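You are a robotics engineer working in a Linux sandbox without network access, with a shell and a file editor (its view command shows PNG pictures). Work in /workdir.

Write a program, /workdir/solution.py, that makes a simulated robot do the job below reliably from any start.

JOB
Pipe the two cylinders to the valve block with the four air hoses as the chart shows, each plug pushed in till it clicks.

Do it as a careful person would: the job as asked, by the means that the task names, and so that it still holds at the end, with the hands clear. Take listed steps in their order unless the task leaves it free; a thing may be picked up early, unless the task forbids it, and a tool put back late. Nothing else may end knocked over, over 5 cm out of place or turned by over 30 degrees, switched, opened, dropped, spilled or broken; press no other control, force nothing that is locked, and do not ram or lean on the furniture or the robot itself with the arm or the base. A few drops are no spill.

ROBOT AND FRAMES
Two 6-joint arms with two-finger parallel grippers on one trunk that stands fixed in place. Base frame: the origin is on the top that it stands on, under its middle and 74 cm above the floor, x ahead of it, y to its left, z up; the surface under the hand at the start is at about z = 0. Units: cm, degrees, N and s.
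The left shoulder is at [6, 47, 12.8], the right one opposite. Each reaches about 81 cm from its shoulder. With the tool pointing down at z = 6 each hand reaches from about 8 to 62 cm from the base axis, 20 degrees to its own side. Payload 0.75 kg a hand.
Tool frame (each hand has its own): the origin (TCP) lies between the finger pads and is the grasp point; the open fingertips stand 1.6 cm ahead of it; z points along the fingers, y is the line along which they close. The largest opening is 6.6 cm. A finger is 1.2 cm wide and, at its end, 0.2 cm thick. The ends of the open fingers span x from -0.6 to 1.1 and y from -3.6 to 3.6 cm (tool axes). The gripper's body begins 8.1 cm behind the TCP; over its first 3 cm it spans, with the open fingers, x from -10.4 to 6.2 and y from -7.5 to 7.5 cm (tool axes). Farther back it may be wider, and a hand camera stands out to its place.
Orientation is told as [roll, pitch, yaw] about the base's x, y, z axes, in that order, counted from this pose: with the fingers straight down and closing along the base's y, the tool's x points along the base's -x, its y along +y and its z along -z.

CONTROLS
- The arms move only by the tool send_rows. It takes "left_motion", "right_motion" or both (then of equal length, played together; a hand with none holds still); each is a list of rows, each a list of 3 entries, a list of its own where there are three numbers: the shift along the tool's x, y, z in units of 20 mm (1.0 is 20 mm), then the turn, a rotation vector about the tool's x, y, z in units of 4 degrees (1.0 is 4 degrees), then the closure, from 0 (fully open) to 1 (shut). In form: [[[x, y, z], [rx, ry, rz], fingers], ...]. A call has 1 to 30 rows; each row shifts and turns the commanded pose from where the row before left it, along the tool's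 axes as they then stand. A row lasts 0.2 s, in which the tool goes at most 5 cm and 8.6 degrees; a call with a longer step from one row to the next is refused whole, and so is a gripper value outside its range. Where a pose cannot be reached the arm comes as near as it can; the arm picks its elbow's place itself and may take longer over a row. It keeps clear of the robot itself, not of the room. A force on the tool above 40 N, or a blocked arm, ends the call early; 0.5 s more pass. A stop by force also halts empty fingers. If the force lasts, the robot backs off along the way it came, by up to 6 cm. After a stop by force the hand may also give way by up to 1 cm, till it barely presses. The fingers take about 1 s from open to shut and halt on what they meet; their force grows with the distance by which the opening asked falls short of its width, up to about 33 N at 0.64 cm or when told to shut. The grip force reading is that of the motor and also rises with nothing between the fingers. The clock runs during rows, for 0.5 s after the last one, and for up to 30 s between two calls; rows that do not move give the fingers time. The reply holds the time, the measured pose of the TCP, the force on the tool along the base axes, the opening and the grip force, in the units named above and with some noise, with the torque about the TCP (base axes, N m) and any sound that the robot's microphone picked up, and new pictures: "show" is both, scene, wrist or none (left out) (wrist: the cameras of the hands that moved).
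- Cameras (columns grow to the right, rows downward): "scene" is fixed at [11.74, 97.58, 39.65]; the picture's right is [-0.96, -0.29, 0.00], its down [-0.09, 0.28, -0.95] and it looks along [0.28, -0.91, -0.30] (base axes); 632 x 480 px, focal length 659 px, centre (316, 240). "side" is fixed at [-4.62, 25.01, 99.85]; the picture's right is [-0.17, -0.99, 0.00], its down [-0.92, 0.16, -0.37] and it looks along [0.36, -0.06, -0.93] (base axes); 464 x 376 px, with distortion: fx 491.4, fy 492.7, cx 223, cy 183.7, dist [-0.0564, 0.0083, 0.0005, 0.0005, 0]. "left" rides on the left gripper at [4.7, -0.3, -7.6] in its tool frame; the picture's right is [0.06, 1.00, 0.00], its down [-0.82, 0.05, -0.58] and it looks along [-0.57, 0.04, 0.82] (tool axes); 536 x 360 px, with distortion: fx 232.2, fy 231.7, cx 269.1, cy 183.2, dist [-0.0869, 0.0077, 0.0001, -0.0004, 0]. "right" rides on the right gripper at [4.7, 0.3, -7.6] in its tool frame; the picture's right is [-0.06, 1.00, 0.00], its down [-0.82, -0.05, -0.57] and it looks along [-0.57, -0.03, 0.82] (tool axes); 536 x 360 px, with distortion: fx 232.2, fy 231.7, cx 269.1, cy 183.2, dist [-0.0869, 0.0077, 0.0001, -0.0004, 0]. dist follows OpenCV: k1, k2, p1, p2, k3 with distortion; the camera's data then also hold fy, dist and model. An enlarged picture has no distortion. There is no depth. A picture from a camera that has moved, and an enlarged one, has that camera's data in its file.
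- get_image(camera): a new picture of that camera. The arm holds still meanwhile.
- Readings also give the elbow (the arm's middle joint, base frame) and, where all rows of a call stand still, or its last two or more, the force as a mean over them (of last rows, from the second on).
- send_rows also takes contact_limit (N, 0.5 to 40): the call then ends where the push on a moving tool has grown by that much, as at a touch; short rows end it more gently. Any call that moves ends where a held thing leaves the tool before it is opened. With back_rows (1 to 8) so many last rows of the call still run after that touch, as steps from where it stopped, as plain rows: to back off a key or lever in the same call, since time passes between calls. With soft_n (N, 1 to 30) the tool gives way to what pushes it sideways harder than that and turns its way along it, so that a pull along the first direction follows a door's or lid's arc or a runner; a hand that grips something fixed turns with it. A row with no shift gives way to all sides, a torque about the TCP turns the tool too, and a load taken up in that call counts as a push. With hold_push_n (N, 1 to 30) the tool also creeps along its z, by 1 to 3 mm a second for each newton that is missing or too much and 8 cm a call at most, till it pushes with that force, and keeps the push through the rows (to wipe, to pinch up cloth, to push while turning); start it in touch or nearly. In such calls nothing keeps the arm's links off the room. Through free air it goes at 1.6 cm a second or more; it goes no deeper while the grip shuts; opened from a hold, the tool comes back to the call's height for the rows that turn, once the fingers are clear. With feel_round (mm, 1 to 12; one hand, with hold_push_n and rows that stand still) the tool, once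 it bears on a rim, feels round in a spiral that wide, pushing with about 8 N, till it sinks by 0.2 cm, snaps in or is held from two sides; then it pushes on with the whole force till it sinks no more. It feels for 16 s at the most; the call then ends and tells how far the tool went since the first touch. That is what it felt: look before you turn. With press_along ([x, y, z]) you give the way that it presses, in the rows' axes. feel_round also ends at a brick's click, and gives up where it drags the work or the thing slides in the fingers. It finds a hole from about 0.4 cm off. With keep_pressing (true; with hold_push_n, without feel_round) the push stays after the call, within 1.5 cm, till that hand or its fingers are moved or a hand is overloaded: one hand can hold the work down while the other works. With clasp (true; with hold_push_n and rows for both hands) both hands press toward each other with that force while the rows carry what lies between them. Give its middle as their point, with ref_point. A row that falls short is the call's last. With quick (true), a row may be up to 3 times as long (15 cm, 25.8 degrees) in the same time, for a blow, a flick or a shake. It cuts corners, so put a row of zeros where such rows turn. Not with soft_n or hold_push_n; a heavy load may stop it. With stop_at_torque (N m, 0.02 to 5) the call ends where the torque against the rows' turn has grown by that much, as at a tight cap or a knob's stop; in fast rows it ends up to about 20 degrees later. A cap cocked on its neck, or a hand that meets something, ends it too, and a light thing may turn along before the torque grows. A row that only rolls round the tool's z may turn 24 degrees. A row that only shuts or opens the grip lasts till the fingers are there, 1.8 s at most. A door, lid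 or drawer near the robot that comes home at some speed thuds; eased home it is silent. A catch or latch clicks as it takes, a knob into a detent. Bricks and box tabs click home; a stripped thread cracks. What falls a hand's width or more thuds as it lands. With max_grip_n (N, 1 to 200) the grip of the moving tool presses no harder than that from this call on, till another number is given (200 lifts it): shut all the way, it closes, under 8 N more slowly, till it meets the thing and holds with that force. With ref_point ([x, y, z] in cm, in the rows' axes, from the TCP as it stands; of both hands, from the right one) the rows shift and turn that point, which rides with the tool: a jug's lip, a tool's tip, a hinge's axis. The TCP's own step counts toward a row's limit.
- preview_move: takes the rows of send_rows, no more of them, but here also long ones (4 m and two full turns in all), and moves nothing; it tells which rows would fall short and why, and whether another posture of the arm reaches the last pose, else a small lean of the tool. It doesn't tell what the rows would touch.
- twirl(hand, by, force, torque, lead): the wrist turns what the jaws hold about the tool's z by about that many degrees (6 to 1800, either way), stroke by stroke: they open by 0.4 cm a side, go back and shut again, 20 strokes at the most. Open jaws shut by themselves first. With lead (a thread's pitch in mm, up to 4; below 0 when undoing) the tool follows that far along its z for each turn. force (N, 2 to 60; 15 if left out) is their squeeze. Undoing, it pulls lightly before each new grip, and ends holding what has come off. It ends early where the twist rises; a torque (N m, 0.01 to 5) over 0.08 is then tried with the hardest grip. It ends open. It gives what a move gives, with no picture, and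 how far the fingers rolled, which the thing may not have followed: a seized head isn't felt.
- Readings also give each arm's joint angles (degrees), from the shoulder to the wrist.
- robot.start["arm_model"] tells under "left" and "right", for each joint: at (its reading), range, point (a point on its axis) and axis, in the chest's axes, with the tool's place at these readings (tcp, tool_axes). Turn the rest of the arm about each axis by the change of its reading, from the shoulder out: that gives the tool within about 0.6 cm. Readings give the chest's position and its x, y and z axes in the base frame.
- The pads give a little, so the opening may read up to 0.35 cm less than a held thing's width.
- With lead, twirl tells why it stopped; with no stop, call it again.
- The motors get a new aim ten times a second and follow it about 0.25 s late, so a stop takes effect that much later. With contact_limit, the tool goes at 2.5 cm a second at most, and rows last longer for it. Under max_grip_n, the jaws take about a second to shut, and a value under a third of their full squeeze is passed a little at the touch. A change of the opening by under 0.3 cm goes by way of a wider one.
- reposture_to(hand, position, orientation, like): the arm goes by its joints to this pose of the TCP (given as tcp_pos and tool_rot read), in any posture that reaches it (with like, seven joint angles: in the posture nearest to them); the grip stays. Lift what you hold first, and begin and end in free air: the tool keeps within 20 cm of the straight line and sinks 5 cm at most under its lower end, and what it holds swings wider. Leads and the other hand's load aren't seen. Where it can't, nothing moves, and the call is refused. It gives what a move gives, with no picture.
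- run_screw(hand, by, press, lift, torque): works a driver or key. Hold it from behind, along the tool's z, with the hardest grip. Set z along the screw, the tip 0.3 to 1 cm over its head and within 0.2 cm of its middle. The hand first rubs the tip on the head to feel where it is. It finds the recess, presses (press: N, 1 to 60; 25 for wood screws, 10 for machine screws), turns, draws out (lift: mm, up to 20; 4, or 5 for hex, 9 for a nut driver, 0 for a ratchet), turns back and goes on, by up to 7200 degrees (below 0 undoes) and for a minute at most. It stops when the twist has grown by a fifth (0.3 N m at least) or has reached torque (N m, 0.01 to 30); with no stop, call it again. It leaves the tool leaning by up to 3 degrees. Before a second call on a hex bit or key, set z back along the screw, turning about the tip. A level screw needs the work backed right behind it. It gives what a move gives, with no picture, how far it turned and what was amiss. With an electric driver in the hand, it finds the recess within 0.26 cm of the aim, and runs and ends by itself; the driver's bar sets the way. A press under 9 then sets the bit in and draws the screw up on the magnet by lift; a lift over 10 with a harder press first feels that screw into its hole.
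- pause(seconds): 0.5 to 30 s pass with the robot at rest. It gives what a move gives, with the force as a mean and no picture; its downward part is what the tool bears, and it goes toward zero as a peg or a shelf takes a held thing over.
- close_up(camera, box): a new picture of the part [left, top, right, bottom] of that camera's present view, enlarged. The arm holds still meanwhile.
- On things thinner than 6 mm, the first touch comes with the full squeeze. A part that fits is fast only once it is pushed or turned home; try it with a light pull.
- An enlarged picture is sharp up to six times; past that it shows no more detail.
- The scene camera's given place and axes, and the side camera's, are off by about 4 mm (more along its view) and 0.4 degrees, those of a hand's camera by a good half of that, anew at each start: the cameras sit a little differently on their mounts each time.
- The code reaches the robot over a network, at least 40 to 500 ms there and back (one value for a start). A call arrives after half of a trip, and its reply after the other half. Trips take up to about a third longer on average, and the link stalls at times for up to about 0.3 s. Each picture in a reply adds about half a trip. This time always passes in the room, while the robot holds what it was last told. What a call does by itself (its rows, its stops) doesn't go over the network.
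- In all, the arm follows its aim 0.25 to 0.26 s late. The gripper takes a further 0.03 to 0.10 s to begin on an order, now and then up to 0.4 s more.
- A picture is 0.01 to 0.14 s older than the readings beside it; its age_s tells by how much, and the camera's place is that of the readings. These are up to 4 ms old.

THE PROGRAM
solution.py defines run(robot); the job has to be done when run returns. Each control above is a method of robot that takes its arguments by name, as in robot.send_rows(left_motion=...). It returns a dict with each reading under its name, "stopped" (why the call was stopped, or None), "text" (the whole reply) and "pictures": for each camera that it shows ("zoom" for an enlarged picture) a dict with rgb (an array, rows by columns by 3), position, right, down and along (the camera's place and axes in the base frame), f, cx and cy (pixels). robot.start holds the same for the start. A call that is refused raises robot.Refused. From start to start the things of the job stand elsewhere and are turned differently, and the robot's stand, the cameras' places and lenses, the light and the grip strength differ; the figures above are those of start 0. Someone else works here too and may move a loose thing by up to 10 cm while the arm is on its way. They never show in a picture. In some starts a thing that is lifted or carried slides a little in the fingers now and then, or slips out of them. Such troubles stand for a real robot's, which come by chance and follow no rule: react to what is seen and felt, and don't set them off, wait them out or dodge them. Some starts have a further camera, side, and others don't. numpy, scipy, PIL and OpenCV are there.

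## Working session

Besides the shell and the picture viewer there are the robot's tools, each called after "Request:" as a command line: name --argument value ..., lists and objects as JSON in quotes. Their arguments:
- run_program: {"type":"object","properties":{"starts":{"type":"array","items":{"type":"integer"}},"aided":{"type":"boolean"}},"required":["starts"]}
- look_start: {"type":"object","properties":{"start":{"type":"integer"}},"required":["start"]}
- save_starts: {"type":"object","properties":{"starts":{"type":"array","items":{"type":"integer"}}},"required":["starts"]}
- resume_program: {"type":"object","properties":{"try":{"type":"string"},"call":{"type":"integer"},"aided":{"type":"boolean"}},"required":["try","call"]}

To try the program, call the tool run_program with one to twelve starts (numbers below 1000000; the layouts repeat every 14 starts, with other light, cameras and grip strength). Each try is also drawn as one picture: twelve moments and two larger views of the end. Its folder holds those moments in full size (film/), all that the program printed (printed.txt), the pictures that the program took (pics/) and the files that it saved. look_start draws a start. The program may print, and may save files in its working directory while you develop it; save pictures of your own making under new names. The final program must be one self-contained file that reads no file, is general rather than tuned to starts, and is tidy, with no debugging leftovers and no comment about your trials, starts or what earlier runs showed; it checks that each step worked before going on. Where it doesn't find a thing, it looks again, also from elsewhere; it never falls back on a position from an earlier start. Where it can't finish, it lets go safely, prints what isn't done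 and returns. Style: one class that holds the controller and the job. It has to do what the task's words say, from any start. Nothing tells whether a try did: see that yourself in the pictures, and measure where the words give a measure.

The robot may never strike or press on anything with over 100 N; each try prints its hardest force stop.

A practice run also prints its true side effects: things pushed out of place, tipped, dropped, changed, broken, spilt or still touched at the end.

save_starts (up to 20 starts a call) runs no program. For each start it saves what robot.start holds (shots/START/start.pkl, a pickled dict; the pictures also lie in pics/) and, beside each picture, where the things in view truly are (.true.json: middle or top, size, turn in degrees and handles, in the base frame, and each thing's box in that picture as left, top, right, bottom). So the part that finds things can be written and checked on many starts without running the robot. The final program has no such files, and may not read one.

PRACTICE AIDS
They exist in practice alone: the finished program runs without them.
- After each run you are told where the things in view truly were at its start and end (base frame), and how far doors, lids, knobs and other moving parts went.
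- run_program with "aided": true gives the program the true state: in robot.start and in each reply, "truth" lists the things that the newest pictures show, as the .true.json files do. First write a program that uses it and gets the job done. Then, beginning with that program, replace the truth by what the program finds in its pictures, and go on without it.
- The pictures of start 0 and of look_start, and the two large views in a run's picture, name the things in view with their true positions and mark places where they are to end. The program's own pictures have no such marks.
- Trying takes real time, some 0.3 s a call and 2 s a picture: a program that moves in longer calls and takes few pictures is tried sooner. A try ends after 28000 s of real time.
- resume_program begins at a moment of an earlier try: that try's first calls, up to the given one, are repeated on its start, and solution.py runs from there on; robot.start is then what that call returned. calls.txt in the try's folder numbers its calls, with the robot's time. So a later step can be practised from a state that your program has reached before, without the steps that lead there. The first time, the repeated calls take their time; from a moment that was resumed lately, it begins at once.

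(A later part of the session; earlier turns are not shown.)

```bash
cd /workdir/dev; wc -l p*.py; cat p4_job.py
```

```text
  167 p1_geo.py
  343 p2_see.py
  366 p3_arm.py
  918 p4_job.py
   79 plan.py
    5 probe.py
 1878 total
from p3_arm import *


class Job(Arm):

    # The chart

    def on_chart(self, spots):
        """Points of the board, given as (to the left, up the board)."""
        place, axes = self.board()
        return place + np.insert(spots, 0, 0, axis=-1) @ axes.T

    def chart_trials(self, view, spots, around, reach, count):
        """Trial poses of the chart, and for each the pixels at which the spots of the board would show."""
        trials = around + lattice(*np.c_[np.negative(reach), reach], (count, count, count))
        local = np.insert(spots.reshape(-1, 2), 0, 0, axis=-1) @ spin(1, CHART_LEAN).T
        turns = Rotation.from_rotvec(trials * UP, degrees=True).as_matrix()
        points = (trials * (1 - UP))[:, None] + local @ turns.transpose(0, 2, 1)
        return trials, project(view, self.origin + points @ self.plate_axes.T)

    def sight_dots(self, view):
        """Finds the chart by its eight dots and returns the colour of each port, or None."""
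        blur = view.focal[0] / 130
        inks = np.dstack([cv2.GaussianBlur(tint(view.rgb, colour)[1], (0, 0), blur) for colour in COLOURS])
        probes = np.array(list(CHART_DOTS.values()))[:, None] + [(0, 0), *product((0.9, -0.9), repeat=2)]
        best = self.chart
        for reach, count in (((9, 9, 24), 25), ((1, 1, 4), 11)):
            trials, pixels = self.chart_trials(view, probes, best, reach, count)
            seen = sample(inks, pixels).reshape(len(trials), 2, 4, 5, 4)
            dots = seen[..., 0, :] - seen[..., 1:, :].mean(-2)
            winner = dots.max(2).sum((1, 2)).argmax()
            best = trials[winner]
        picks = [linear_sum_assignment(-group) for group in dots[winner]]
        weakest = min(group[pick].min() for group, pick in zip(dots[winner], picks))
        self.note('chart', best, round(weakest, 2))
        if weakest < 0.35:
            return None
        self.chart = best
        return dict(zip(CHART_DOTS, (COLOURS[k] for pick in picks for k in pick[1])))

    def read_chart(self):
        for pose in self.reachable(CHART_POSES):
            self.travel(pose)
            colours = self.sight_dots(self.look(self.on_chart(np.array([0.0, 17.0])), 1.4))
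            if colours:
                return colours
        raise RuntimeError('the chart could not be read')

    def trace_chart(self, views):
        """Measures the chart's pose more closely, on the lower border of the bright board."""
        border = np.array([(y, 0.45, 0, 1) for y in range(-20, 21)]
                          + [(side * CHART_HALF_WIDTH, up, -side, 0) for side in (-1, 1) for up in range(1, 11)])
        for reach, gap in (((2, 2, 4), 0.4), ((0.4, 0.4, 0.8), 0.15)):
            probes = np.array([border[:, :2] + border[:, 2:] * gap, border[:, :2] - border[:, 2:] * gap])
            scores = 0
            for view in views:
                trials, pixels = self.chart_trials(view, probes, self.chart, reach, 17)
                light = np.log(cv2.GaussianBlur(view.rgb.mean(-1), (0, 0), 0.8) + 10)
                shown = in_picture(view, pixels) & (sample(covered(view, self.fingers_in(view), 6), pixels) < 0.5)
                inner, outer = np.split(np.where(shown, sample(light, pixels), np.nan), 2, axis=1)
                scores = scores + np.nansum(np.clip(inner - outer, -0.4, 0.4), axis=1)
            self.chart = trials[scores.argmax()]
        self.note('traced', self.chart, round(scores.max(), 1))

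    def chart_floor(self):
        """The middle of the chart's lower edge, and level axes: backward, to the left and up."""
        place, axes = self.board()
        return place, axes @ spin(1, -CHART_LEAN)

    def caught_hoses(self):
        """Colour and side of each plug behind the line of the chart's lower edge: its hose may run under it."""
        views = []
        self.closure = 0.0
        for pose in self.reachable(EDGE_POSES):
            self.travel(*self.rise(), pose)
            views.append(self.look())
        self.trace_chart(views)
        place, axes = self.chart_floor()
        caught = set()
        for view in views:
            for colour in set(COLOURS) - set(self.seated.values()):
                for score, centre, _ in self.loose_plugs(view, colour):
                    behind, aside, _ = (centre - place) @ axes
                    if score > 0.75 and -0.5 < behind < 12 and abs(aside) < CHART_HALF_WIDTH + 12:
                        self.note('edge', colour, round(score, 2), behind, aside)
                        caught.add((colour, np.sign(aside)))
        return sorted(caught)

    # Freeing a hose that is caught under the board

    def find_catch(self, view, colour, cell=0.08):
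        """Where a hose goes in under the board, and places to take it as (cost, spot, way). None if it lies free."""
        place, axes = self.chart_floor()
        back, aside = np.meshgrid(np.arange(-14, -0.05, cell), np.arange(-38, 38, cell))
        floor = place + np.dstack([back, aside, np.full_like(back, HOSE_RADIUS)]) @ axes.T
        pixels = project(view, floor)
        shown = in_picture(view, pixels) & (sample(covered(view, self.fingers_in(view), 3), pixels) < 0.5)
        inks = {ink: ndimage.binary_opening(shown & (sample(tint(view.rgb, ink)[1], pixels) > least))
                for ink, least in zip(COLOURS, (0.95, 0.45, 0.45, 0.45))}
        mask = inks.pop(colour)
        self.dbg = sample(view.rgb, pixels), mask, inks
        touching = mask & (back > -0.45) & (abs(aside) < CHART_HALF_WIDTH - 0.2)
        if not touching.any():
            return None
        hose, others = floor[mask], floor[np.any(list(inks.values()), 0)]

        def around(points, spot, radius):
            return points[np.linalg.norm(points - spot, axis=1) < radius]

        one_sided, entry = max(((np.linalg.norm(around(hose, end, 2).mean(0) - end), end)
                                for end in floor[touching][[0, -1]]), key=lambda end: end[0])
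        self.note('catch', round(one_sided, 2), (entry - place) @ axes)
        if one_sided < 0.6:
            return None
        holds = []
        for point in around(hose, entry, 15.5)[::30]:
            piece = around(hose, point, 1.3)
            spot = piece.mean(0)
            _, spreads, ways = np.linalg.svd(piece - spot, full_matrices=False)
            reach, gap = np.linalg.norm(spot - entry), np.linalg.norm(others - spot, axis=1).min(initial=1.2)
            if len(piece) > 100 and spreads[0] > 3 * spreads[1] and reach > 5:
                holds.append((-gap - 0.1 * reach, spot, ways[0] * np.sign(ways[0] @ (spot - entry))))
        return entry, sorted(holds, key=lambda hold: hold[0])

    def look_for_catch(self, colour):
        """Looks along this arm's half of the board, and again from further out if the hose shows no end there."""
        self.closure = 0.0
        for aside in (8, 16):
            poses = list(self.reachable((self.chart[0] - back, self.sign * (aside + out), 21, self.sign * yaw, tilt)
                                        for back, out, yaw, tilt in CATCH_POSES))
            self.travel(*poses[:1])
            view = self.look()
            for _ in range(2):
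                self.trace_chart([view])
            catch = self.find_catch(view, colour)
            if catch:
                return catch
        return None

    def towing(self, spot, height, heading):
        """A pose that holds the hose over a spot, with its loose end toward heading, or None."""
        turns = [grip_axes(level(heading), np.cross(level(heading), UP), angle) for angle in range(GRIP_ANGLE, 121, 10)]
        poses = [(np.r_[spot[:2], height] - axes[:, 2] * GRIP_AHEAD, axes) for axes in turns]
        poses = [pose for pose in poses if self.posture(*pose) is not None]
        return max(poses, key=lambda pose: min(self.room(*pose, 1)[0], 1.5), default=None)

    def tow(self, *steps):
        self.travel(*filter(None, (self.towing(*step) for step in steps)), arches=(0,))

    def take_hose(self, entry, holds, outward):
        """Takes the hose and carries it round its entry till it lies back on itself. Returns where it was taken."""
        for _, spot, way in holds:
            reach = np.linalg.norm(spot - entry)
            swing = (heading_of(spot - entry) - outward + 180) % 360 - 180
            steps = [(entry + level(outward + swing * share) * reach * 0.8, reach * 0.3, outward + swing * share)
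                     for share in (0.75, 0.6, 0.4) if abs(swing) > 50]
            steps.append((entry + self.chart_floor()[1] @ [-4.5, self.sign * reach * 0.75, 0], TOW_HEIGHT, outward))
            grasp = self.plan_grasp(spot + UP * 0.3, way, 1.0)
            if grasp is None or abs(grasp.skew) > 12 or not all(self.towing(*step) for step in steps[-2:]):
                continue
            self.note('hold', (spot - self.origin) @ self.plate_axes, way, grasp.cost)
            self.closure = 1 - 1.3 / FULL_OPENING
            self.travel((grasp.place + UP * 7, grasp.axes))
            self.line(grasp.place + UP * 2.2, grasp.axes, step=1.0)
            self.set_down(UP * GRIP_AHEAD, spot + UP * 0.15)
            self.grip(0)
            self.relax()
            self.shift(UP * 1.5)
            if not 0.07 < self.opening() < 1:
                break
            self.tow(*steps)
            return spot
        raise RuntimeError('the hose could not be taken')

    def pinch_poses(self):
        """Poses above this arm's side edge of the board, beside it and round it."""
        backward, _, upward = self.board()[1].T
        for depth, yaw in PINCHES:
            axes = spin(2, self.sign * yaw) @ frame_of(-upward, backward * self.sign)
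            around = self.on_chart(np.array([self.sign * (CHART_HALF_WIDTH - depth), 10.5]))
            beside = around - axes[:, 2] * (depth + 6)
            poses = (beside + [-4, 0, 9], axes), (beside, axes), (around, axes)
            if all(self.posture(*pose) is not None for pose in poses):
                self.note('pinch', depth, yaw, self.posture(*poses[2]) - self.offsets)
                return poses
        raise RuntimeError('the edge of the chart is out of reach')

    def hold_chart(self, poses):
        self.closure = 0.0
        self.travel(poses[0])
        for pose in poses[1:]:
            self.line(*pose, step=1.5)
        self.grip(0)
        if self.opening() < 0.12:
            raise RuntimeError('the chart could not be held')

    def brace_chart(self):
        """Holds the chart down, so that the table takes a share of the pull, and leans outward on it."""
        self.lead(self.bend(self.joints(), np.zeros(3), 18) + [-3.5 * self.sign, 0, 0, 0, 0, 0])

    def set_chart_back(self, poses):
        """The board creeps backward in the fingers under load, so the hand stops short of where it took it."""
        self.relax()
        for pose in poses_between(self.pose(), (poses[2][0] - [1.5, 0, 0], poses[2][1]), 2):
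            self.follow([self.inverse(*pose)])
        self.relax()

    def leave_chart(self, poses):
        try:
            self.set_chart_back(poses)
        except self.troubles as trouble:
            self.report(trouble)
        self.grip(FULL_OPENING)
        self.line(*poses[1], step=1.5)
        self.travel(poses[0])
        self.rest()

    def haul(self, heading, far):
        """Pulls the held hose until it gives, rocking it where it sticks, and rising over what lies beyond the
        edge of the work. Neither arm is led further than its base joint bears. Tells whether the hose came free."""
        way, start = level(heading), self.where(UP * GRIP_AHEAD)
        strained = slack = stuck = 0
        for _ in range(60):
            pull, gone = -self.force() @ way, (self.where(UP * GRIP_AHEAD) - start) @ way
            if abs(self.lag[0]) > 4.5 and max(pull, self.other.force()[2]) < 6:
                self.lag = self.other.lag = np.zeros(6)
                raise RuntimeError('the arms have given way')
            hardest = min(23, 17 + 4 * (MOST_LAG - abs(self.other.lag[0])))
            spare = min((hardest - pull) / 4, MOST_LAG - abs(self.lag[0]))
            strained, stuck = max(strained, pull), (stuck + 1) * (spare < 1)
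            slack = (slack + 1) * (pull < 8 and abs(self.lag[0]) < 1.5)
            self.note('haul', round(gone, 1), round(pull, 1), round(spare, 1), self.lag[0].round(1), self.other.lag[0].round(1), self.opening(), self.other.opening(), self.other.plate_spot(self.other.pose()[0]), self.other.force(), self.other.lag)
            step = way * (gone + np.clip(spare, -0.5, 2)) + np.cross(way, UP) * -self.sign * 2.5 * (stuck % 4 > 1)
            beyond = WORK_EDGE - 1 - self.plate_spot(start + step)[1]
            pose = self.towing(start + step, TOW_HEIGHT + np.clip(1.5 * beyond, 0, 5.5), heading)
            if pose is None or self.opening() < 0.04 or slack > 2 and (strained > 10 or gone > far):
                break
            q = self.inverse(*pose)
            q[0] = np.clip(q[0], *(self.joints()[0] - self.lag[0] + np.array([-MOST_LAG, MOST_LAG])))
            self.follow([q])
            self.shot()
        return slack > 0 and self.opening() > 0.04

    def work_loose(self, heading, far, poses):
        """Hauls in up to three goes. After each vain one the hose is given slack and the chart is set back."""
        for _ in range(3):
            start = self.pose()[0]
            try:
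                self.other.brace_chart()
                if self.haul(heading, far):
                    return True
            except self.troubles as trouble:
                self.report(trouble)
            self.relax()
            back, far = start - self.pose()[0], 16
            self.shift(back * 10 / max(np.linalg.norm(back), 10))
            self.other.set_chart_back(poses)
            if self.opening() < 0.04:
                break
        return False

    def draw_out(self, entry, holds):
        """A caught hose sticks fast along its length, but slides sideways when it is pulled back on itself.
        So this hand draws it off the board's corner while the other holds the chart, then lays it down in front.
        Tells whether it came free."""
        place, axes = self.chart_floor()
        ahead, out = heading_of(axes[:, 0]), axes[:, 1] * self.sign
        corner = place + out * CHART_HALF_WIDTH
        outward, inward = ahead + self.sign * (90 + PULL_ANGLE), ahead - self.sign * 95
        self.other.chart = self.chart
        poses = self.other.pinch_poses()
        spot = self.take_hose(entry, holds, outward)
        reach, left = np.linalg.norm(spot - entry), np.linalg.norm(corner - entry)
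        self.shot()
        try:
            self.other.hold_chart(poses)
            self.shot()
            free = self.work_loose(outward, reach * 0.3 + left + 8, poses)
            if free:
                clear = corner - axes[:, 0] * 14 + out * 10
                self.relax()
                self.tow((clear + out * 4, 25, ahead + 180 - self.sign * 55), (clear, 38, ahead + 180 - self.sign * 15))
< truncated lines 290-592 >
...urn grip_axes(-UP, np.cross(UP, level(heading))) @ grip_axes(self.held.along, np.eye(3)[1]).T

    def plan_entry(self, name, near=None):
        """The heading of the hand for pushing the held plug straight down into a port."""
        best = None
        wanted, weight = (-100 if name.startswith('LID') else -25, 0.02) if near is None else (near, 0.06)
        for heading in range(-120, 46, 5):
            axes = self.entry_axes(heading)
            place = self.port(name) + UP * 1.2 - axes @ self.held.centre
            back = place - axes[:, 2] * 4
            postures = [self.posture(spot, axes) for spot in (place, back, back + UP * 9, place + UP * 10)]
            if any(q is None for q in postures):
                continue
            body, fingers = self.room(place, axes, 2.4)
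            cost = (abs(heading - wanted) * weight + 2 * max(0, 2.5 - body) + 3 * max(0, 0.6 - fingers)
                    + max(0, 1.5 - self.room(back, axes, 2.4)[0]) + 0.1 * max(0, 35 - postures[0][4]))
            if body > 0.3 and fingers > 0 and (best is None or cost < best[0]):
                best = cost, heading
        self.note('entry', name, best)
        if best is None:
            raise RuntimeError('the plug sits too awkwardly in the fingers')
        return best[1]

    def hover(self, top, heading, height):
        axes = self.entry_axes(heading)
        return top + UP * height - axes @ self.held.tip, axes

    def sight_port(self, name, top, doubt):
        """Measures the held plug and the port under it in one picture and returns the port's middle."""
        view = self.look((self.where(self.held.centre - self.held.along) + top) / 2, 2.2)
        self.check_hold(self.wanted[name], view)
        fit = fit_port(view, top, doubt, self.held.hulls)
        self.note('port', fit.centre - self.port(name), round(fit.support, 2), 'tip', self.where(self.held.tip) - fit.centre, 'tilt', self.pose()[1] @ self.held.along * 57, view=view, fits=[self.held, fit])
        return fit.centre if fit.support > 0.3 else top

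    def enter(self, top):
        """Lowers the pin into the port, feeling round for it if need be. Tells whether it is in."""
        tip = self.held.tip
        for step in (0.45 - self.depth(top), 0.25, 0.25, 0.25):
            self.follow([self.joints() + self.dip(tip)[1] * step])
            self.note('sunk', self.where(tip) - top)
            if self.depth(top) > 0.3 or self.force()[2] > 5.5:
                break
        if self.depth(top) < 0.3:
            self.call('send_rows', left_motion=[[[0, 0, 0], [0, 0, 0], 1]] * 5, hold_push_n=7, feel_round=3,
                      press_along=(self.reading()[1].T @ -UP).tolist())
            self.lag = np.zeros(6)
            self.note('FELT', self.where(tip) - top)
        miss = self.where(tip) - top
        return miss[2] < -0.3 and np.hypot(*miss[:2]) < 0.6

    def bear(self, start, push):
        """Bears straight down on the held plug with a force, or pulls it up. Each joint is led by as much as
        the load bends it, and only the shoulder moves on from the posture start."""
        shoulder = np.eye(6)[1]
        self.lead((start - self.joints()) * (1 - shoulder) + np.sign(push) * JOINT_PLAY * shoulder
                  + self.bend(start, self.held.tip, push))

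    def depth(self, top):
        return (top - self.where(self.held.tip))[2]

    def press(self, top, clicks):
        """Presses the plug till it has clicked and is home."""
        start, since_click = self.joints(), 0
        for push in (8, 12, 15, 18, 20, 22, 24):
            clicked = self.clicks > clicks
            if self.depth(top) > (0.93 if clicked else 1.3) or since_click > 1:
                break
            self.bear(start, push)
            since_click += clicked and push > 8
            self.note('push', push, self.where(self.held.tip) - top, self.joints() - start, clicked)

    def pull_up(self, top):
        start = self.joints()
        for pull in (8, 14, 19, 24, 27, 30):
            if self.depth(top) > 0.3:
                self.bear(start, -pull)
        self.relax()
        if self.depth(top) > 0.3:
            raise RuntimeError('the plug does not come out')
        for _ in range(2):
            self.nudge(self.held.tip, UP * np.clip(self.depth(top) + 1.4, 0, 1.2))

    def release(self, name):
        self.seated[name] = self.wanted[name]
        self.tried.clear()
        self.grip(2.4)
        self.shift(-self.pose()[1][:, 2] * 4, step=1.5)
        self.shift(UP * 9)

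    def insert(self, name, via):
        heading = self.plan_entry(name)
        top = self.port(name)
        place, axes = self.hover(top, heading, 9)
        self.travel(*via, (place - level(heading) * 2, axes))
        self.check_hold(self.wanted[name])
        earlier, heading = heading, self.plan_entry(name, heading)
        if abs(heading - earlier) > 10:
            self.travel(self.hover(top, heading, 9))
        self.line(*self.hover(top, heading, 1.8), step=2.0)
        clicks = self.clicks
        for _ in range(3):
            top = self.sight_port(name, top, 0.6)
            if angle_between(self.pose()[1] @ self.held.along, -UP) > 3:
                self.line(*self.hover(top, heading, 1.2), step=1.0)
            self.creep(self.held.tip, top, 0.7, within=0.2, tries=3)
            top = self.sight_port(name, top, 0.3)
            self.creep(self.held.tip, top, 0.35)
            self.note('aim', self.where(self.held.tip) - top)
            if self.enter(top):
                self.press(top, clicks)
            self.note('RESULT', name, self.clicks > clicks, self.where(self.held.tip) - top, self.lag)
            self.relax()
            if self.clicks > clicks:
                break
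            self.sight_port(name, top, 0.3)
            self.pull_up(top)
        else:
            raise RuntimeError(f'the plug did not click into {name}')
        self.release(name)

    # Checking and mending

    def check_port(self, name):
        """Tells whether the right plug stands in a port, and whether it is home. Looks from several sides if not."""
        shows = []
        spots = [(*(PORTS[name] - level(yaw)[:2] * 17.5), TRAVEL_HEIGHT, yaw, 5) for yaw in CHECK_HEADINGS]
        for pose in self.reachable(spots):
            if min(self.room(*pose, 1)) < 2:
                continue
            self.closure = 1 - 1 / FULL_OPENING
            self.travel(*self.rise(), pose)
            view = self.look(self.port(name) + UP, 5)
            seen = colour_over_port(view, self.wanted[name], self.port(name), (0.32, 0.38, 0.44, 0.5, 1.7, 2.0, 2.3))
            self.note('check', name, seen, round(angle_between(view.place - self.port(name), UP)), view=view)
            shows.append(seen[4:].min() > 0.6)
            if any(shows) and seen[:4].min() > 0.6:
                return True, True
        return sum(shows) >= min(max(len(shows), 1), 2), False

    def take_standing(self, name):
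        """Takes the plug that stands in a port, the way it was put there."""
        self.expect_hold()
        top = self.port(name)
        place, axes = self.hover(top, self.plan_entry(name), -0.7)
        back = place - axes[:, 2] * 4
        self.closure = 1 - 2.4 / FULL_OPENING
        self.travel(*self.rise(), (back + UP * 9, axes))
        self.line(back, axes, step=1.5)
        self.line(place, axes, step=1.0)
        self.creep(self.held.tip, top - UP * 0.7, 0, within=0.12, tries=4)
        self.grip(0)
        self.relax()
        self.check_hold(self.wanted[name])

    def reseat(self, name):
        self.seated.pop(name, None)
        try:
            self.take_standing(name)
            self.press(self.port(name), self.clicks)
        finally:
            self.relax()
            self.release(name)

    def replug(self, name):
        """Lays a hose's free end out afresh, by way of the end that is in a port."""
        self.seated.pop(name)
        try:
            self.take_standing(name)
            self.pull_up(self.port(name))
            self.check_hold(self.wanted[name])
        except RuntimeError:
            self.relax()
            self.release(name)
            raise
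        self.pops = 0
        self.insert(name, self.swing_tail(name, *self.rise()))

    # The job

    def anchor(self, name):
        """The port that already holds the other end of a port's hose, or None."""
        return next((other for other in self.seated if other != name and self.seated[other] == self.wanted[name]), None)

    def lay_down(self, name, x, way=1, angle=GRIP_ANGLE):
        """Lays a port's plug down where it is easy to take, pointing to the left."""
        anchor = self.anchor(name)
        y, heading = (min(PORTS[anchor][1] + 22, 33), 65) if anchor else (33, 90)
        yaw = heading - 180 * (way > 0)
        self.travel(*self.rise(), *self.waypoints(*((x, y, z, yaw, angle - 90) for z in (TRAVEL_HEIGHT, 2.2))))
        self.grip(2.4)
        self.shift(UP * 6)

    def let_go(self, name, x):
        """Lays down a plug that the hand may hold, and leaves the hand open in free air."""
        with suppress(*self.troubles):
            self.relax()
            if self.closure == 1 and self.opening() > 0.8:
                return self.lay_down(name, x)
        with suppress(*self.troubles):
            self.grip(2.4)
            self.shift(UP * 6)

    def stray_hoses(self, names):
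        """Those of the ports whose hose shows no plug to the left of where the loops will hang."""
        self.closure = 0.0
        for pose in self.reachable(SURVEY_POSES[:3]):
            if names:
                self.travel(*self.rise(), pose)
                view = self.look()
                names = [name for name in names if not any(
                    score > 0.8 and self.plate_spot(centre)[1] > LOOPS_EDGE
                    for score, centre, _ in self.loose_plugs(view, self.wanted[name]))]
        return names

    def gather(self, names):
        """Draws stray hoses over to the left before further loops are made over them."""
        for name in self.stray_hoses(names):
            self.note('STRAY', name)
            for x in (18, 15, 21):
                try:
                    plug = self.find_plug(self.wanted[name])
                    if plug and self.plate_spot(plug.centre)[1] < LOOPS_EDGE:
                        grasp = self.take(self.wanted[name], plug, True)
                        self.travel(*self.slide_out())
                        self.lay_down(name, x, grasp.way, grasp.angle)
                    break
                except self.troubles as trouble:
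                    self.report(trouble)
                    self.let_go(name, x)

    def connect(self, name, attempt):
        colour, anchor, x = self.wanted[name], self.anchor(name), (18, 15, 21)[attempt % 3]
        try:
            plug = self.find_plug(colour)
            if plug:
                grasp = self.take(colour, plug, attempt < CHOOSY_ATTEMPTS)
                if not grasp.firm:
                    self.lay_down(name, x, grasp.way, grasp.angle)
                elif anchor:
                    self.insert(name, self.lift_tail(name, anchor))
                else:
                    self.insert(name, self.swing_tail(name, *self.slide_out()))
            elif self.check_port(name)[0]:
                self.reseat(name)
            elif anchor and self.check_port(anchor)[0]:
                self.replug(anchor)
            elif anchor:
                del self.seated[anchor]
            else:
                raise RuntimeError(f'no {colour} plug was found within reach')
        except self.troubles as trouble:
            self.report(trouble)
            self.let_go(name, x)

    def connect_all(self, stuck):
        """Does one hose after the other, and goes back to any that was heard to come out again."""
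        colours = [self.wanted[name] for name in ORDER]
        names = sorted(ORDER, key=lambda name: colours.index(self.wanted[name]))
        attempts = Counter(dict.fromkeys(stuck, ATTEMPTS))
        while True:
            if self.pops:
                self.pops = 0
                self.seated = {name: colour for name, colour in self.seated.items() if self.check_port(name)[0]}
            left = [name for name in names if name not in self.seated and attempts[self.wanted[name]] < ATTEMPTS]
            if not left:
                return
            colour = self.wanted[left[0]]
            if not attempts[colour]:
                self.gather([name for name in names[::2] if name in left[1:] and not self.anchor(name)])
            self.connect(left[0], attempts[colour])
            attempts[colour] += 1

    def check_all(self):
        """Looks at each port, presses a raised plug home again, and returns the ports that are not right."""
        wrong = []
        for name in sorted(PORTS, key=lambda name: PORTS[name][1]):
            stands, home = self.check_port(name)
            if stands and not home:
                try:
                    self.reseat(name)
                except self.troubles as trouble:
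                    self.report(trouble)
                stands, home = self.check_port(name)
            self.seated.pop(name, None)
            if stands:
                self.seated[name] = self.wanted[name]
            if not home:
                wrong.append(name)
        return wrong

    def survey(self):
        self.other.line(np.array([25, -40, 25.0]), FINGERS_DOWN)
        self.find_plate((np.array([x, y, 30.0]), FINGERS_DOWN) for x, y in PLATE_SPOTS)
        self.other.adopt(np.r_[np.zeros(11), self.calibration[11:]])
        self.wanted = self.read_chart()

    def free_hoses(self):
        """Returns the colours of the hoses that stay caught."""
        stuck = []
        for colour, side in self.caught_hoses():
            arm = self if side == self.sign else self.other
            arm.chart = self.chart
            try:
                if not arm.free_hose(colour):
                    stuck.append(colour)
            finally:
                self.chart = arm.chart
                if arm is self.other:
                    arm.rest()
        return stuck

    def run(self):
        wrong = None
        for _ in range(4):
            try:
                if not self.wanted:
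                    self.survey()
                wrong = None
                self.connect_all(self.free_hoses())
                wrong = self.check_all()
                if not wrong:
                    break
            except self.troubles as trouble:
                self.report(trouble)
                self.relax()
        for arm in (self.other, self):
            with suppress(*self.troubles):
                arm.rest()
        print('DONE', self.seated, self.pops)
        if wrong is None:
            wrong = [name for name in PORTS if name not in self.seated]
        if wrong:
            print('Not done: the plugs for', ', '.join(wrong))
```

```bash
cd /workdir/dev; sed -n 283,600p p4_job.py
```

```text
                self.shot()
        finally:
            self.other.leave_chart(poses)
        if free:
            lane = corner - axes[:, 0] * 8
            ways = ([(lane + out * 5, 35, inward - self.sign * 100)],
                    [(lane - out * 6, 22, inward - self.sign * twist) for twist in (35, 100)],
                    [(lane + axes[:, 0] * 2 - out * far, 1.2, inward) for far in range(32, 0, -6)])
            self.tow(*(step for steps in ways for step in [step for step in steps if self.towing(*step)][:1]))
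        else:
            self.tow((corner + out * 4 - axes[:, 0] * 8, 1.2, outward))
        return free

    def free_hose(self, colour):
        """Tells whether the hose lies free."""
        if not self.sightings:
            self.other.rest()
            self.find_plate(self.reachable(RIGHT_PLATE_POSES))
        free = False
        for _ in range(4):
            catch = self.look_for_catch(colour)
            if free or catch is None:
                return True
            try:
                free = self.draw_out(*catch)
            except self.troubles as trouble:
                self.report(trouble)
                self.relax()
            self.grip(2)
            self.shift(UP * 8)
        return self.look_for_catch(colour) is None or free

    def rest(self):
        self.closure = 0.0
        self.travel(*self.rise(), (np.array([25, 40 * self.sign, 25]), FINGERS_DOWN))

    def shot(self):
        pass

    # Taking a plug

    def fingers_in(self, view):
        return view.tool[0] + finger_points(self.opening()) @ view.tool[1].T

    def loose_plugs(self, view, colour):
        """Plugs of a colour on the table or the plate as (score, centre, along)."""
        board = lattice((-CHART_HALF_WIDTH, CHART_HALF_WIDTH), (0.6, CHART_LENGTH), (0, 0), (9, 9, 1))[:, :2]
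        ports = [self.port(name) + box_corners([-0.9, 0.9, -0.9, 0.9, -0.5, 2.8 * (name in self.seated)])
                 for name in PORTS]
        hidden = np.maximum(covered(view, [self.on_chart(board), *ports]), covered(view, self.fingers_in(view), 3))
        fittings = covered(view, [self.origin + box_corners(box) @ self.plate_axes.T for box in FITTINGS])
        self.dbg = hidden
        plugs = []
        for score, centre, along in find_lying_plugs(view, colour, hidden, fittings):
            raised = centre + (view.place - centre) * FITTINGS[0, 5] / (view.place - centre)[2]
            spot = self.plate_spot(raised)[:2]
            on_plate = (spot > FITTINGS[0, 0:4:2] - 1).all() and (spot < FITTINGS[0, 1:4:2] + 1).all()
            plugs.append((score, raised if on_plate else centre, along))
        return plugs

    def plan_grasp(self, centre, along, least_opening=2.0, angles=FIRM_ANGLES):
        """The easiest way to take a lying plug, or None. The jaws may stand skew; they turn the plug as they shut."""
        best = None
        for skew, angle, lean in product((0, 12, -12, 22, -22, 32, -32, 42, -42), angles, (0, 8, -8, 16, -16)):
            cost = abs(angle - GRIP_ANGLE) * 0.15 * (angle in FIRM_ANGLES) + lean ** 2 * 0.012 + abs(skew) * 0.1
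            if best and cost >= best.cost:
                continue
            opening, aim = least_opening + abs(skew) * 0.04, spin(2, skew) @ along
            axes = turn(aim, lean) @ grip_axes(aim, np.cross(aim, UP), angle)
            place = centre - along * 0.15 - axes[:, 2] * GRIP_AHEAD
            if any(self.posture(place + UP * z, axes) is None for z in (0, 7)):
                continue
            body, fingers = np.min([self.room(place + UP * z, axes, opening) for z in (0.3, 1.2, 2.1)], 0)
            cost += 3 * max(0, 1.4 - body) + 3 * max(0, 0.6 - fingers)
            if body > 0.5 and fingers > 0.1 and (best is None or cost < best.cost):
                best = SimpleNamespace(cost=cost, place=place, axes=axes, opening=opening, skew=skew, angle=angle)
        return best

    def plan_any_grasp(self, centre, along):
        """A firm grasp, which will do for plugging in, or else one that serves to lay the plug down elsewhere."""
        for way, angles in ((1, FIRM_ANGLES), (1, OTHER_ANGLES), (-1, (GRIP_ANGLE, *OTHER_ANGLES))):
            grasp = self.plan_grasp(centre, along * way, angles=angles)
            if grasp:
                grasp.way, grasp.firm = way, angles == FIRM_ANGLES
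                return grasp
        return None

    def rise(self):
        place, axes = self.pose()
        for height in (TRAVEL_HEIGHT, 17, 14, 11):
            goal = np.r_[place[:2], height]
            if place[2] < height - 1 and self.posture(goal, axes) is not None:
                return [(goal, axes)]
        return []

    def measure_lying(self, colour, centre, along, doubt):
        """Measures a plug from close by, and how much of other hoses lies beside its barrel, ahead of it and behind."""
        view = self.look(centre, 3)
        hulls = [cv2.convexHull(project(view, finger[:12]).astype(np.float32)) for finger in self.fingers_in(view)]
        fit = fit_lying_plug(view, colour, centre, along, doubt, hulls)
        if fit.support < 0.18 or fit.centre[2] < -0.5:
            self.note('lying', None, view=view, fits=[fit])
            return None
        fit.along = unit(fit.along * (1 - UP))
        axes = frame_of(fit.along, np.cross(UP, fit.along))
        free = 1 - covered(view, [*self.fingers_in(view), fit.centre + turned(BARREL) @ axes.T], 3)
        inks = {other: tint(view.rgb, other)[1] * free for other in COLOURS[1:]}

        def clutter(lengthwise, across, colours):
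            spots = fit.centre + lattice(lengthwise, across, (-0.35, -0.35), (9, 25, 1)) @ axes.T
            seen = np.max([sample(inks[other], project(view, spots.reshape(25, 9, 3))) for other in colours], 0)
            return (seen > 0.5).mean() * np.ptp(across)

        others = [other for other in inks if other != colour]
        fit.beside = clutter((-0.9, 0.9), (-1.4, 1.4), others)
        fit.ahead, fit.behind = clutter((2.3, 3.3), (-0.7, 0.7), others), clutter((-3.3, -2.3), (-0.7, 0.7), others)
        self.note('lying', fit.centre, fit.along, round(fit.support, 2), 'clutter', np.array([fit.beside, fit.ahead, fit.behind]), view=view, fits=[fit])
        return fit

    def part_hoses(self, plug, ends):
        """Sets the nearly shut fingers down at one end of a plug and opens them, to sweep other hoses aside.
        Returns the end at which that could be done: 1 for the pin's, -1 for the hose's, else None."""
        for end, opening in product(ends, (3.6, 2.4)):
            grasp = self.plan_grasp(plug.centre + plug.along * (3.05 * end + 0.15), plug.along, opening)
            if grasp and abs(grasp.skew) < 15 and np.linalg.norm(turn_between(self.pose()[1], grasp.axes)) < 45:
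                self.closure = 1 - 0.7 / FULL_OPENING
                self.line(grasp.place + UP * 2.2, grasp.axes, step=1.0)
                self.set_down(UP * GRIP_AHEAD, grasp.place + grasp.axes[:, 2] * GRIP_AHEAD)
                self.grip(opening + 0.8)
                self.shift(UP * 4)
                return end
        return None

    def set_down(self, point, aim):
        """Lowers the fingers in steps, and no further than to where they meet something."""
        self.creep(point, aim + UP, 0.4, within=0.15, tries=2)
        for height in (0.6, 0, -0.05):
            if self.force()[2] < 13:
                self.nudge(point, aim + UP * height - self.where(point))
        self.note('down', self.where(point) - aim)
        if (self.where(point) - aim)[2] > 0.8:
            raise RuntimeError('the fingers are blocked on their way down')

    def close_in(self, colour, centre, along):
        """Brings the open hand over a plug and measures it from there. It may have been moved meanwhile."""
        parted = []
        for _ in range(7):
            grasp = self.plan_any_grasp(centre, along)
            if grasp is None:
                return None
            self.closure = 0.0
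            far = np.linalg.norm(self.pose()[0] - centre) > 12
            self.travel(*(self.rise() if far else []), (grasp.place + UP * 7, grasp.axes))
            seen = [(score - 0.03 * np.linalg.norm(at - centre), at, way)
                    for score, at, way in self.loose_plugs(self.look(), colour)]
            score, at, way = max(seen, key=lambda plug: plug[0], default=(0, centre, along))
            self.note('near', round(score, 2), at, way)
            if score < 0.55:
                return None
            if np.linalg.norm(at - centre) < 2 and angle_between(way, along) < 25:
                plug = self.measure_lying(colour, at, way, 0.6)
                if plug is None or plug.beside < 0.06 or len(parted) > 2:
                    return plug
                ends = (-1, 1) if plug.ahead > plug.behind + 0.05 else (1, -1)
                parted.append(self.part_hoses(plug, sorted(ends, key=parted.count)))
                if parted[-1] is None:
                    return plug
            centre, along = at, way
        return None

    def check_hold(self, colour, view=None):
        """Measures the plug between the fingers, and notes which other hoses show right beside it."""
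        if not 0.95 < self.opening() < 1.4:
            raise RuntimeError('the plug is not between the fingers')
        view = self.in_hand(view or self.look(self.where(HELD_CENTRE), 2.5))
        fit = fit_held_plug(view, colour, self.held.centre, self.held.along)
        fit.tip = fit.centre + fit.along * PLUG_HALF
        fit.shallow = (fit.centre - HELD_CENTRE) @ np.cross(HELD_ALONG, np.eye(3)[1])
        barrel = [fit.centre + turned(BARREL) @ frame_of(fit.along, np.eye(3)[1]).T]
        inside, round_it = covered(view, barrel) > 0, covered(view, barrel, 18) > 0
        inks = {ink: tint(view.rgb, ink)[1] > 0.5 for ink in COLOURS}
        fit.company = {ink for ink in COLOURS[1:] if ink != colour and inks[ink][round_it].sum() > 120}
        self.note('held', fit.centre - HELD_CENTRE, round(angle_between(fit.along, UP), 1), round(fit.along[1] * 57, 1), np.array([fit.support, fit.metal, fit.shallow, inks[colour][inside].mean()]), fit.company or '', view=view, fits=[fit])
        if fit.support < 0.15 or inks[colour][inside].mean() < 0.25:
            raise RuntimeError('the plug is not seen between the fingers')
        off = np.linalg.norm(fit.centre - HELD_CENTRE - HELD_ALONG * 0.25)
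        if not 38 < angle_between(fit.along, UP) < 85 or off > 0.8:
            raise RuntimeError('the plug has slipped in the fingers')
        self.held = fit

    def expect_hold(self):
        self.held = SimpleNamespace(centre=HELD_CENTRE, along=HELD_ALONG, tip=HELD_CENTRE + HELD_ALONG * PLUG_HALF)

    def carries_other_hose(self, colour, along):
        """Tells whether a hose that shows beside the lifted plug stays there when the hand moves."""
        company = self.held.company
        aside = np.cross(UP, along)
        aside = aside * np.sign(aside[0])
        for step in (UP - aside * 2.5, UP * 2 - along * 2.5, UP * 2 + aside * 1.5):
            if company:
                self.shift(step)
                self.check_hold(colour)
                company = company & self.held.company
        return bool(company)

    def take(self, colour, plug, choosy):
        """Picks a plug up and returns the grasp."""
        grasp = self.plan_any_grasp(plug.centre, plug.along)
        if grasp is None:
            raise RuntimeError('the plug is out of reach')
        self.note('grasp', round(grasp.cost, 1), grasp.skew, grasp.angle, grasp.way)
        if np.linalg.norm(turn_between(self.pose()[1], grasp.axes)) > 35:
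            self.travel((grasp.place + UP * 7, grasp.axes))
        self.closure = 1 - grasp.opening / FULL_OPENING
        self.line(grasp.place + UP * 2.2, grasp.axes, step=1.0)
        closer = self.measure_lying(colour, plug.centre, plug.along, 0.3)
        centre = closer.centre if closer and closer.support > 0.6 * plug.support else plug.centre
        self.set_down(UP * GRIP_AHEAD, np.r_[centre[:2], max(centre[2], 0.4)] - plug.along * 0.15)
        self.grip(0)
        self.shift(UP * 7)
        if not grasp.firm:
            return grasp
        self.expect_hold()
        self.check_hold(colour)
        if self.pops or choosy and self.carries_other_hose(colour, plug.along):
            self.shift(UP * (centre[2] + 2 - self.where(HELD_CENTRE)[2]))
            self.grip(4)
            raise RuntimeError('another hose was taken along')
        if choosy and self.held.shallow > 0.3:
            raise RuntimeError('the plug is not held well')
        return grasp

    def sighted_plugs(self, colour):
        """Loose plugs of a colour that the hand can take, as seen from one place after another. A hose is best
        begun at its left end, away from the finished loops. A plug that was twice tried in vain is passed over."""
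        anchors = [self.port(name) for name in self.seated if self.seated[name] == colour]
        awkward = []
        for pose in self.reachable(SURVEY_POSES):
            self.closure = 0.0
            self.travel(*self.rise(), pose)
            handy = []
            for score, centre, along in self.loose_plugs(self.look(), colour)[:4]:
                y = self.plate_spot(centre)[1]
                tries = sum(np.linalg.norm(centre - spot) < 1.2 for spot in self.tried)
                tethered = all(np.linalg.norm(centre - anchor) < HOSE_LENGTH for anchor in anchors)
                grasp = score > 0.7 and y > WORK_EDGE and tries < 2 and tethered and self.plan_any_grasp(centre, along)
                if score > 0.62: self.note('plug', round(score, 2), self.plate_spot(centre), round(heading_of(along)), tries, grasp and (round(grasp.cost, 1), grasp.firm))
                if grasp:
                    rank = min(score, 1.05) + 0.003 * y - 0.02 * grasp.cost - 0.2 * tries - 0.1 * (not grasp.firm)
                    easy = (anchors or y > LOOPS_EDGE) and (grasp.firm or score > 0.95)
                    (handy if easy else awkward).append((rank, centre, along))
            yield from sorted(handy, key=lambda plug: plug[0])[-1:]
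        yield from sorted(awkward, key=lambda plug: plug[0])[-1:]

    def find_plug(self, colour):
        for _, centre, along in self.sighted_plugs(colour):
            self.tried.append(centre)
            plug = self.close_in(colour, centre, along)
            if plug:
                return plug
        self.tried.clear()
        return None

    def first_reachable(self, poses):
        for pose in poses:
            if self.posture(*pose) is not None and min(self.room(*pose, 3)) > 1:
                return [pose]
        return []

    def waypoints(self, *spots):
        """Poses over the plate, each moved ahead or tilted as far as its reach needs."""
        return [pose for spot in spots for pose in self.first_reachable(
            self.over_plate(*np.add(spot, (dx, 0, 0, 0, tilt))) for dx in (0, 2, 4, 7) for tilt in (0, 8, 16))]

    def slide_out(self):
        """Poses that draw a hose from under the others and lift it: lengthwise to the left, though not over the
        table's edge, or else forward from under the finished loops."""
        place, axes = self.pose()
        x, y, _ = self.plate_spot(place)
        if y < LOOPS_EDGE:
            return [pose for z in (10, 24) for pose in self.first_reachable(
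                (self.on_plate(ahead, y, z), axes) for ahead in (23, 21, 19, x))]
        return self.waypoints((np.clip(x, 14, 20), 44, 4.5, -90, -30), (np.clip(x, 14, 20) - 2, 37, 24, -90, -30))

    def swing_tail(self, name, *first):
        """Lifts the hose till it hangs. Returns the poses that then trail it toward a port, taut,
        so that its free end comes to lie where the hand can take it."""
        *hang, heading = TRAILS[name]
        yaw, trail = min(heading, 52), PORTS[name] + level(heading)[:2] * 16
        self.travel(*first, *self.waypoints((13, 26, 39, -20, 20), (*hang, 37, yaw, 22)))
        return self.waypoints((*trail, max(22, 37 - 0.45 * np.linalg.norm(hang - trail)), yaw, 22))

    def lift_tail(self, name, anchor):
        """Poses that carry the free end of a hose, whose other end is in the port anchor, over the finished loops."""
        place, axes = self.pose()
        place = place + level(heading_of(self.port(anchor) - place)) * 6
        return (self.first_reachable((np.r_[place[:2], z], axes) for z in (TRAVEL_HEIGHT, 17, 14))
                + self.first_reachable([self.hover(self.port(name), self.plan_entry(name), 13)]))

    # Plugging in

    def entry_axes(self, heading):
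        return grip_axes(-UP, np.cross(UP, level(heading))) @ grip_axes(self.held.along, np.eye(3)[1]).T

    def plan_entry(self, name, near=None):
        """The heading of the hand for pushing the held plug straight down into a port."""
        best = None
        wanted, weight = (-100 if name.startswith('LID') else -25, 0.02) if near is None else (near, 0.06)
        for heading in range(-120, 46, 5):
            axes = self.entry_axes(heading)
            place = self.port(name) + UP * 1.2 - axes @ self.held.centre
            back = place - axes[:, 2] * 4
            postures = [self.posture(spot, axes) for spot in (place, back, back + UP * 9, place + UP * 10)]
            if any(q is None for q in postures):
                continue
            body, fingers = self.room(place, axes, 2.4)
            cost = (abs(heading - wanted) * weight + 2 * max(0, 2.5 - body) + 3 * max(0, 0.6 - fingers)
                    + max(0, 1.5 - self.room(back, axes, 2.4)[0]) + 0.1 * max(0, 35 - postures[0][4]))
```

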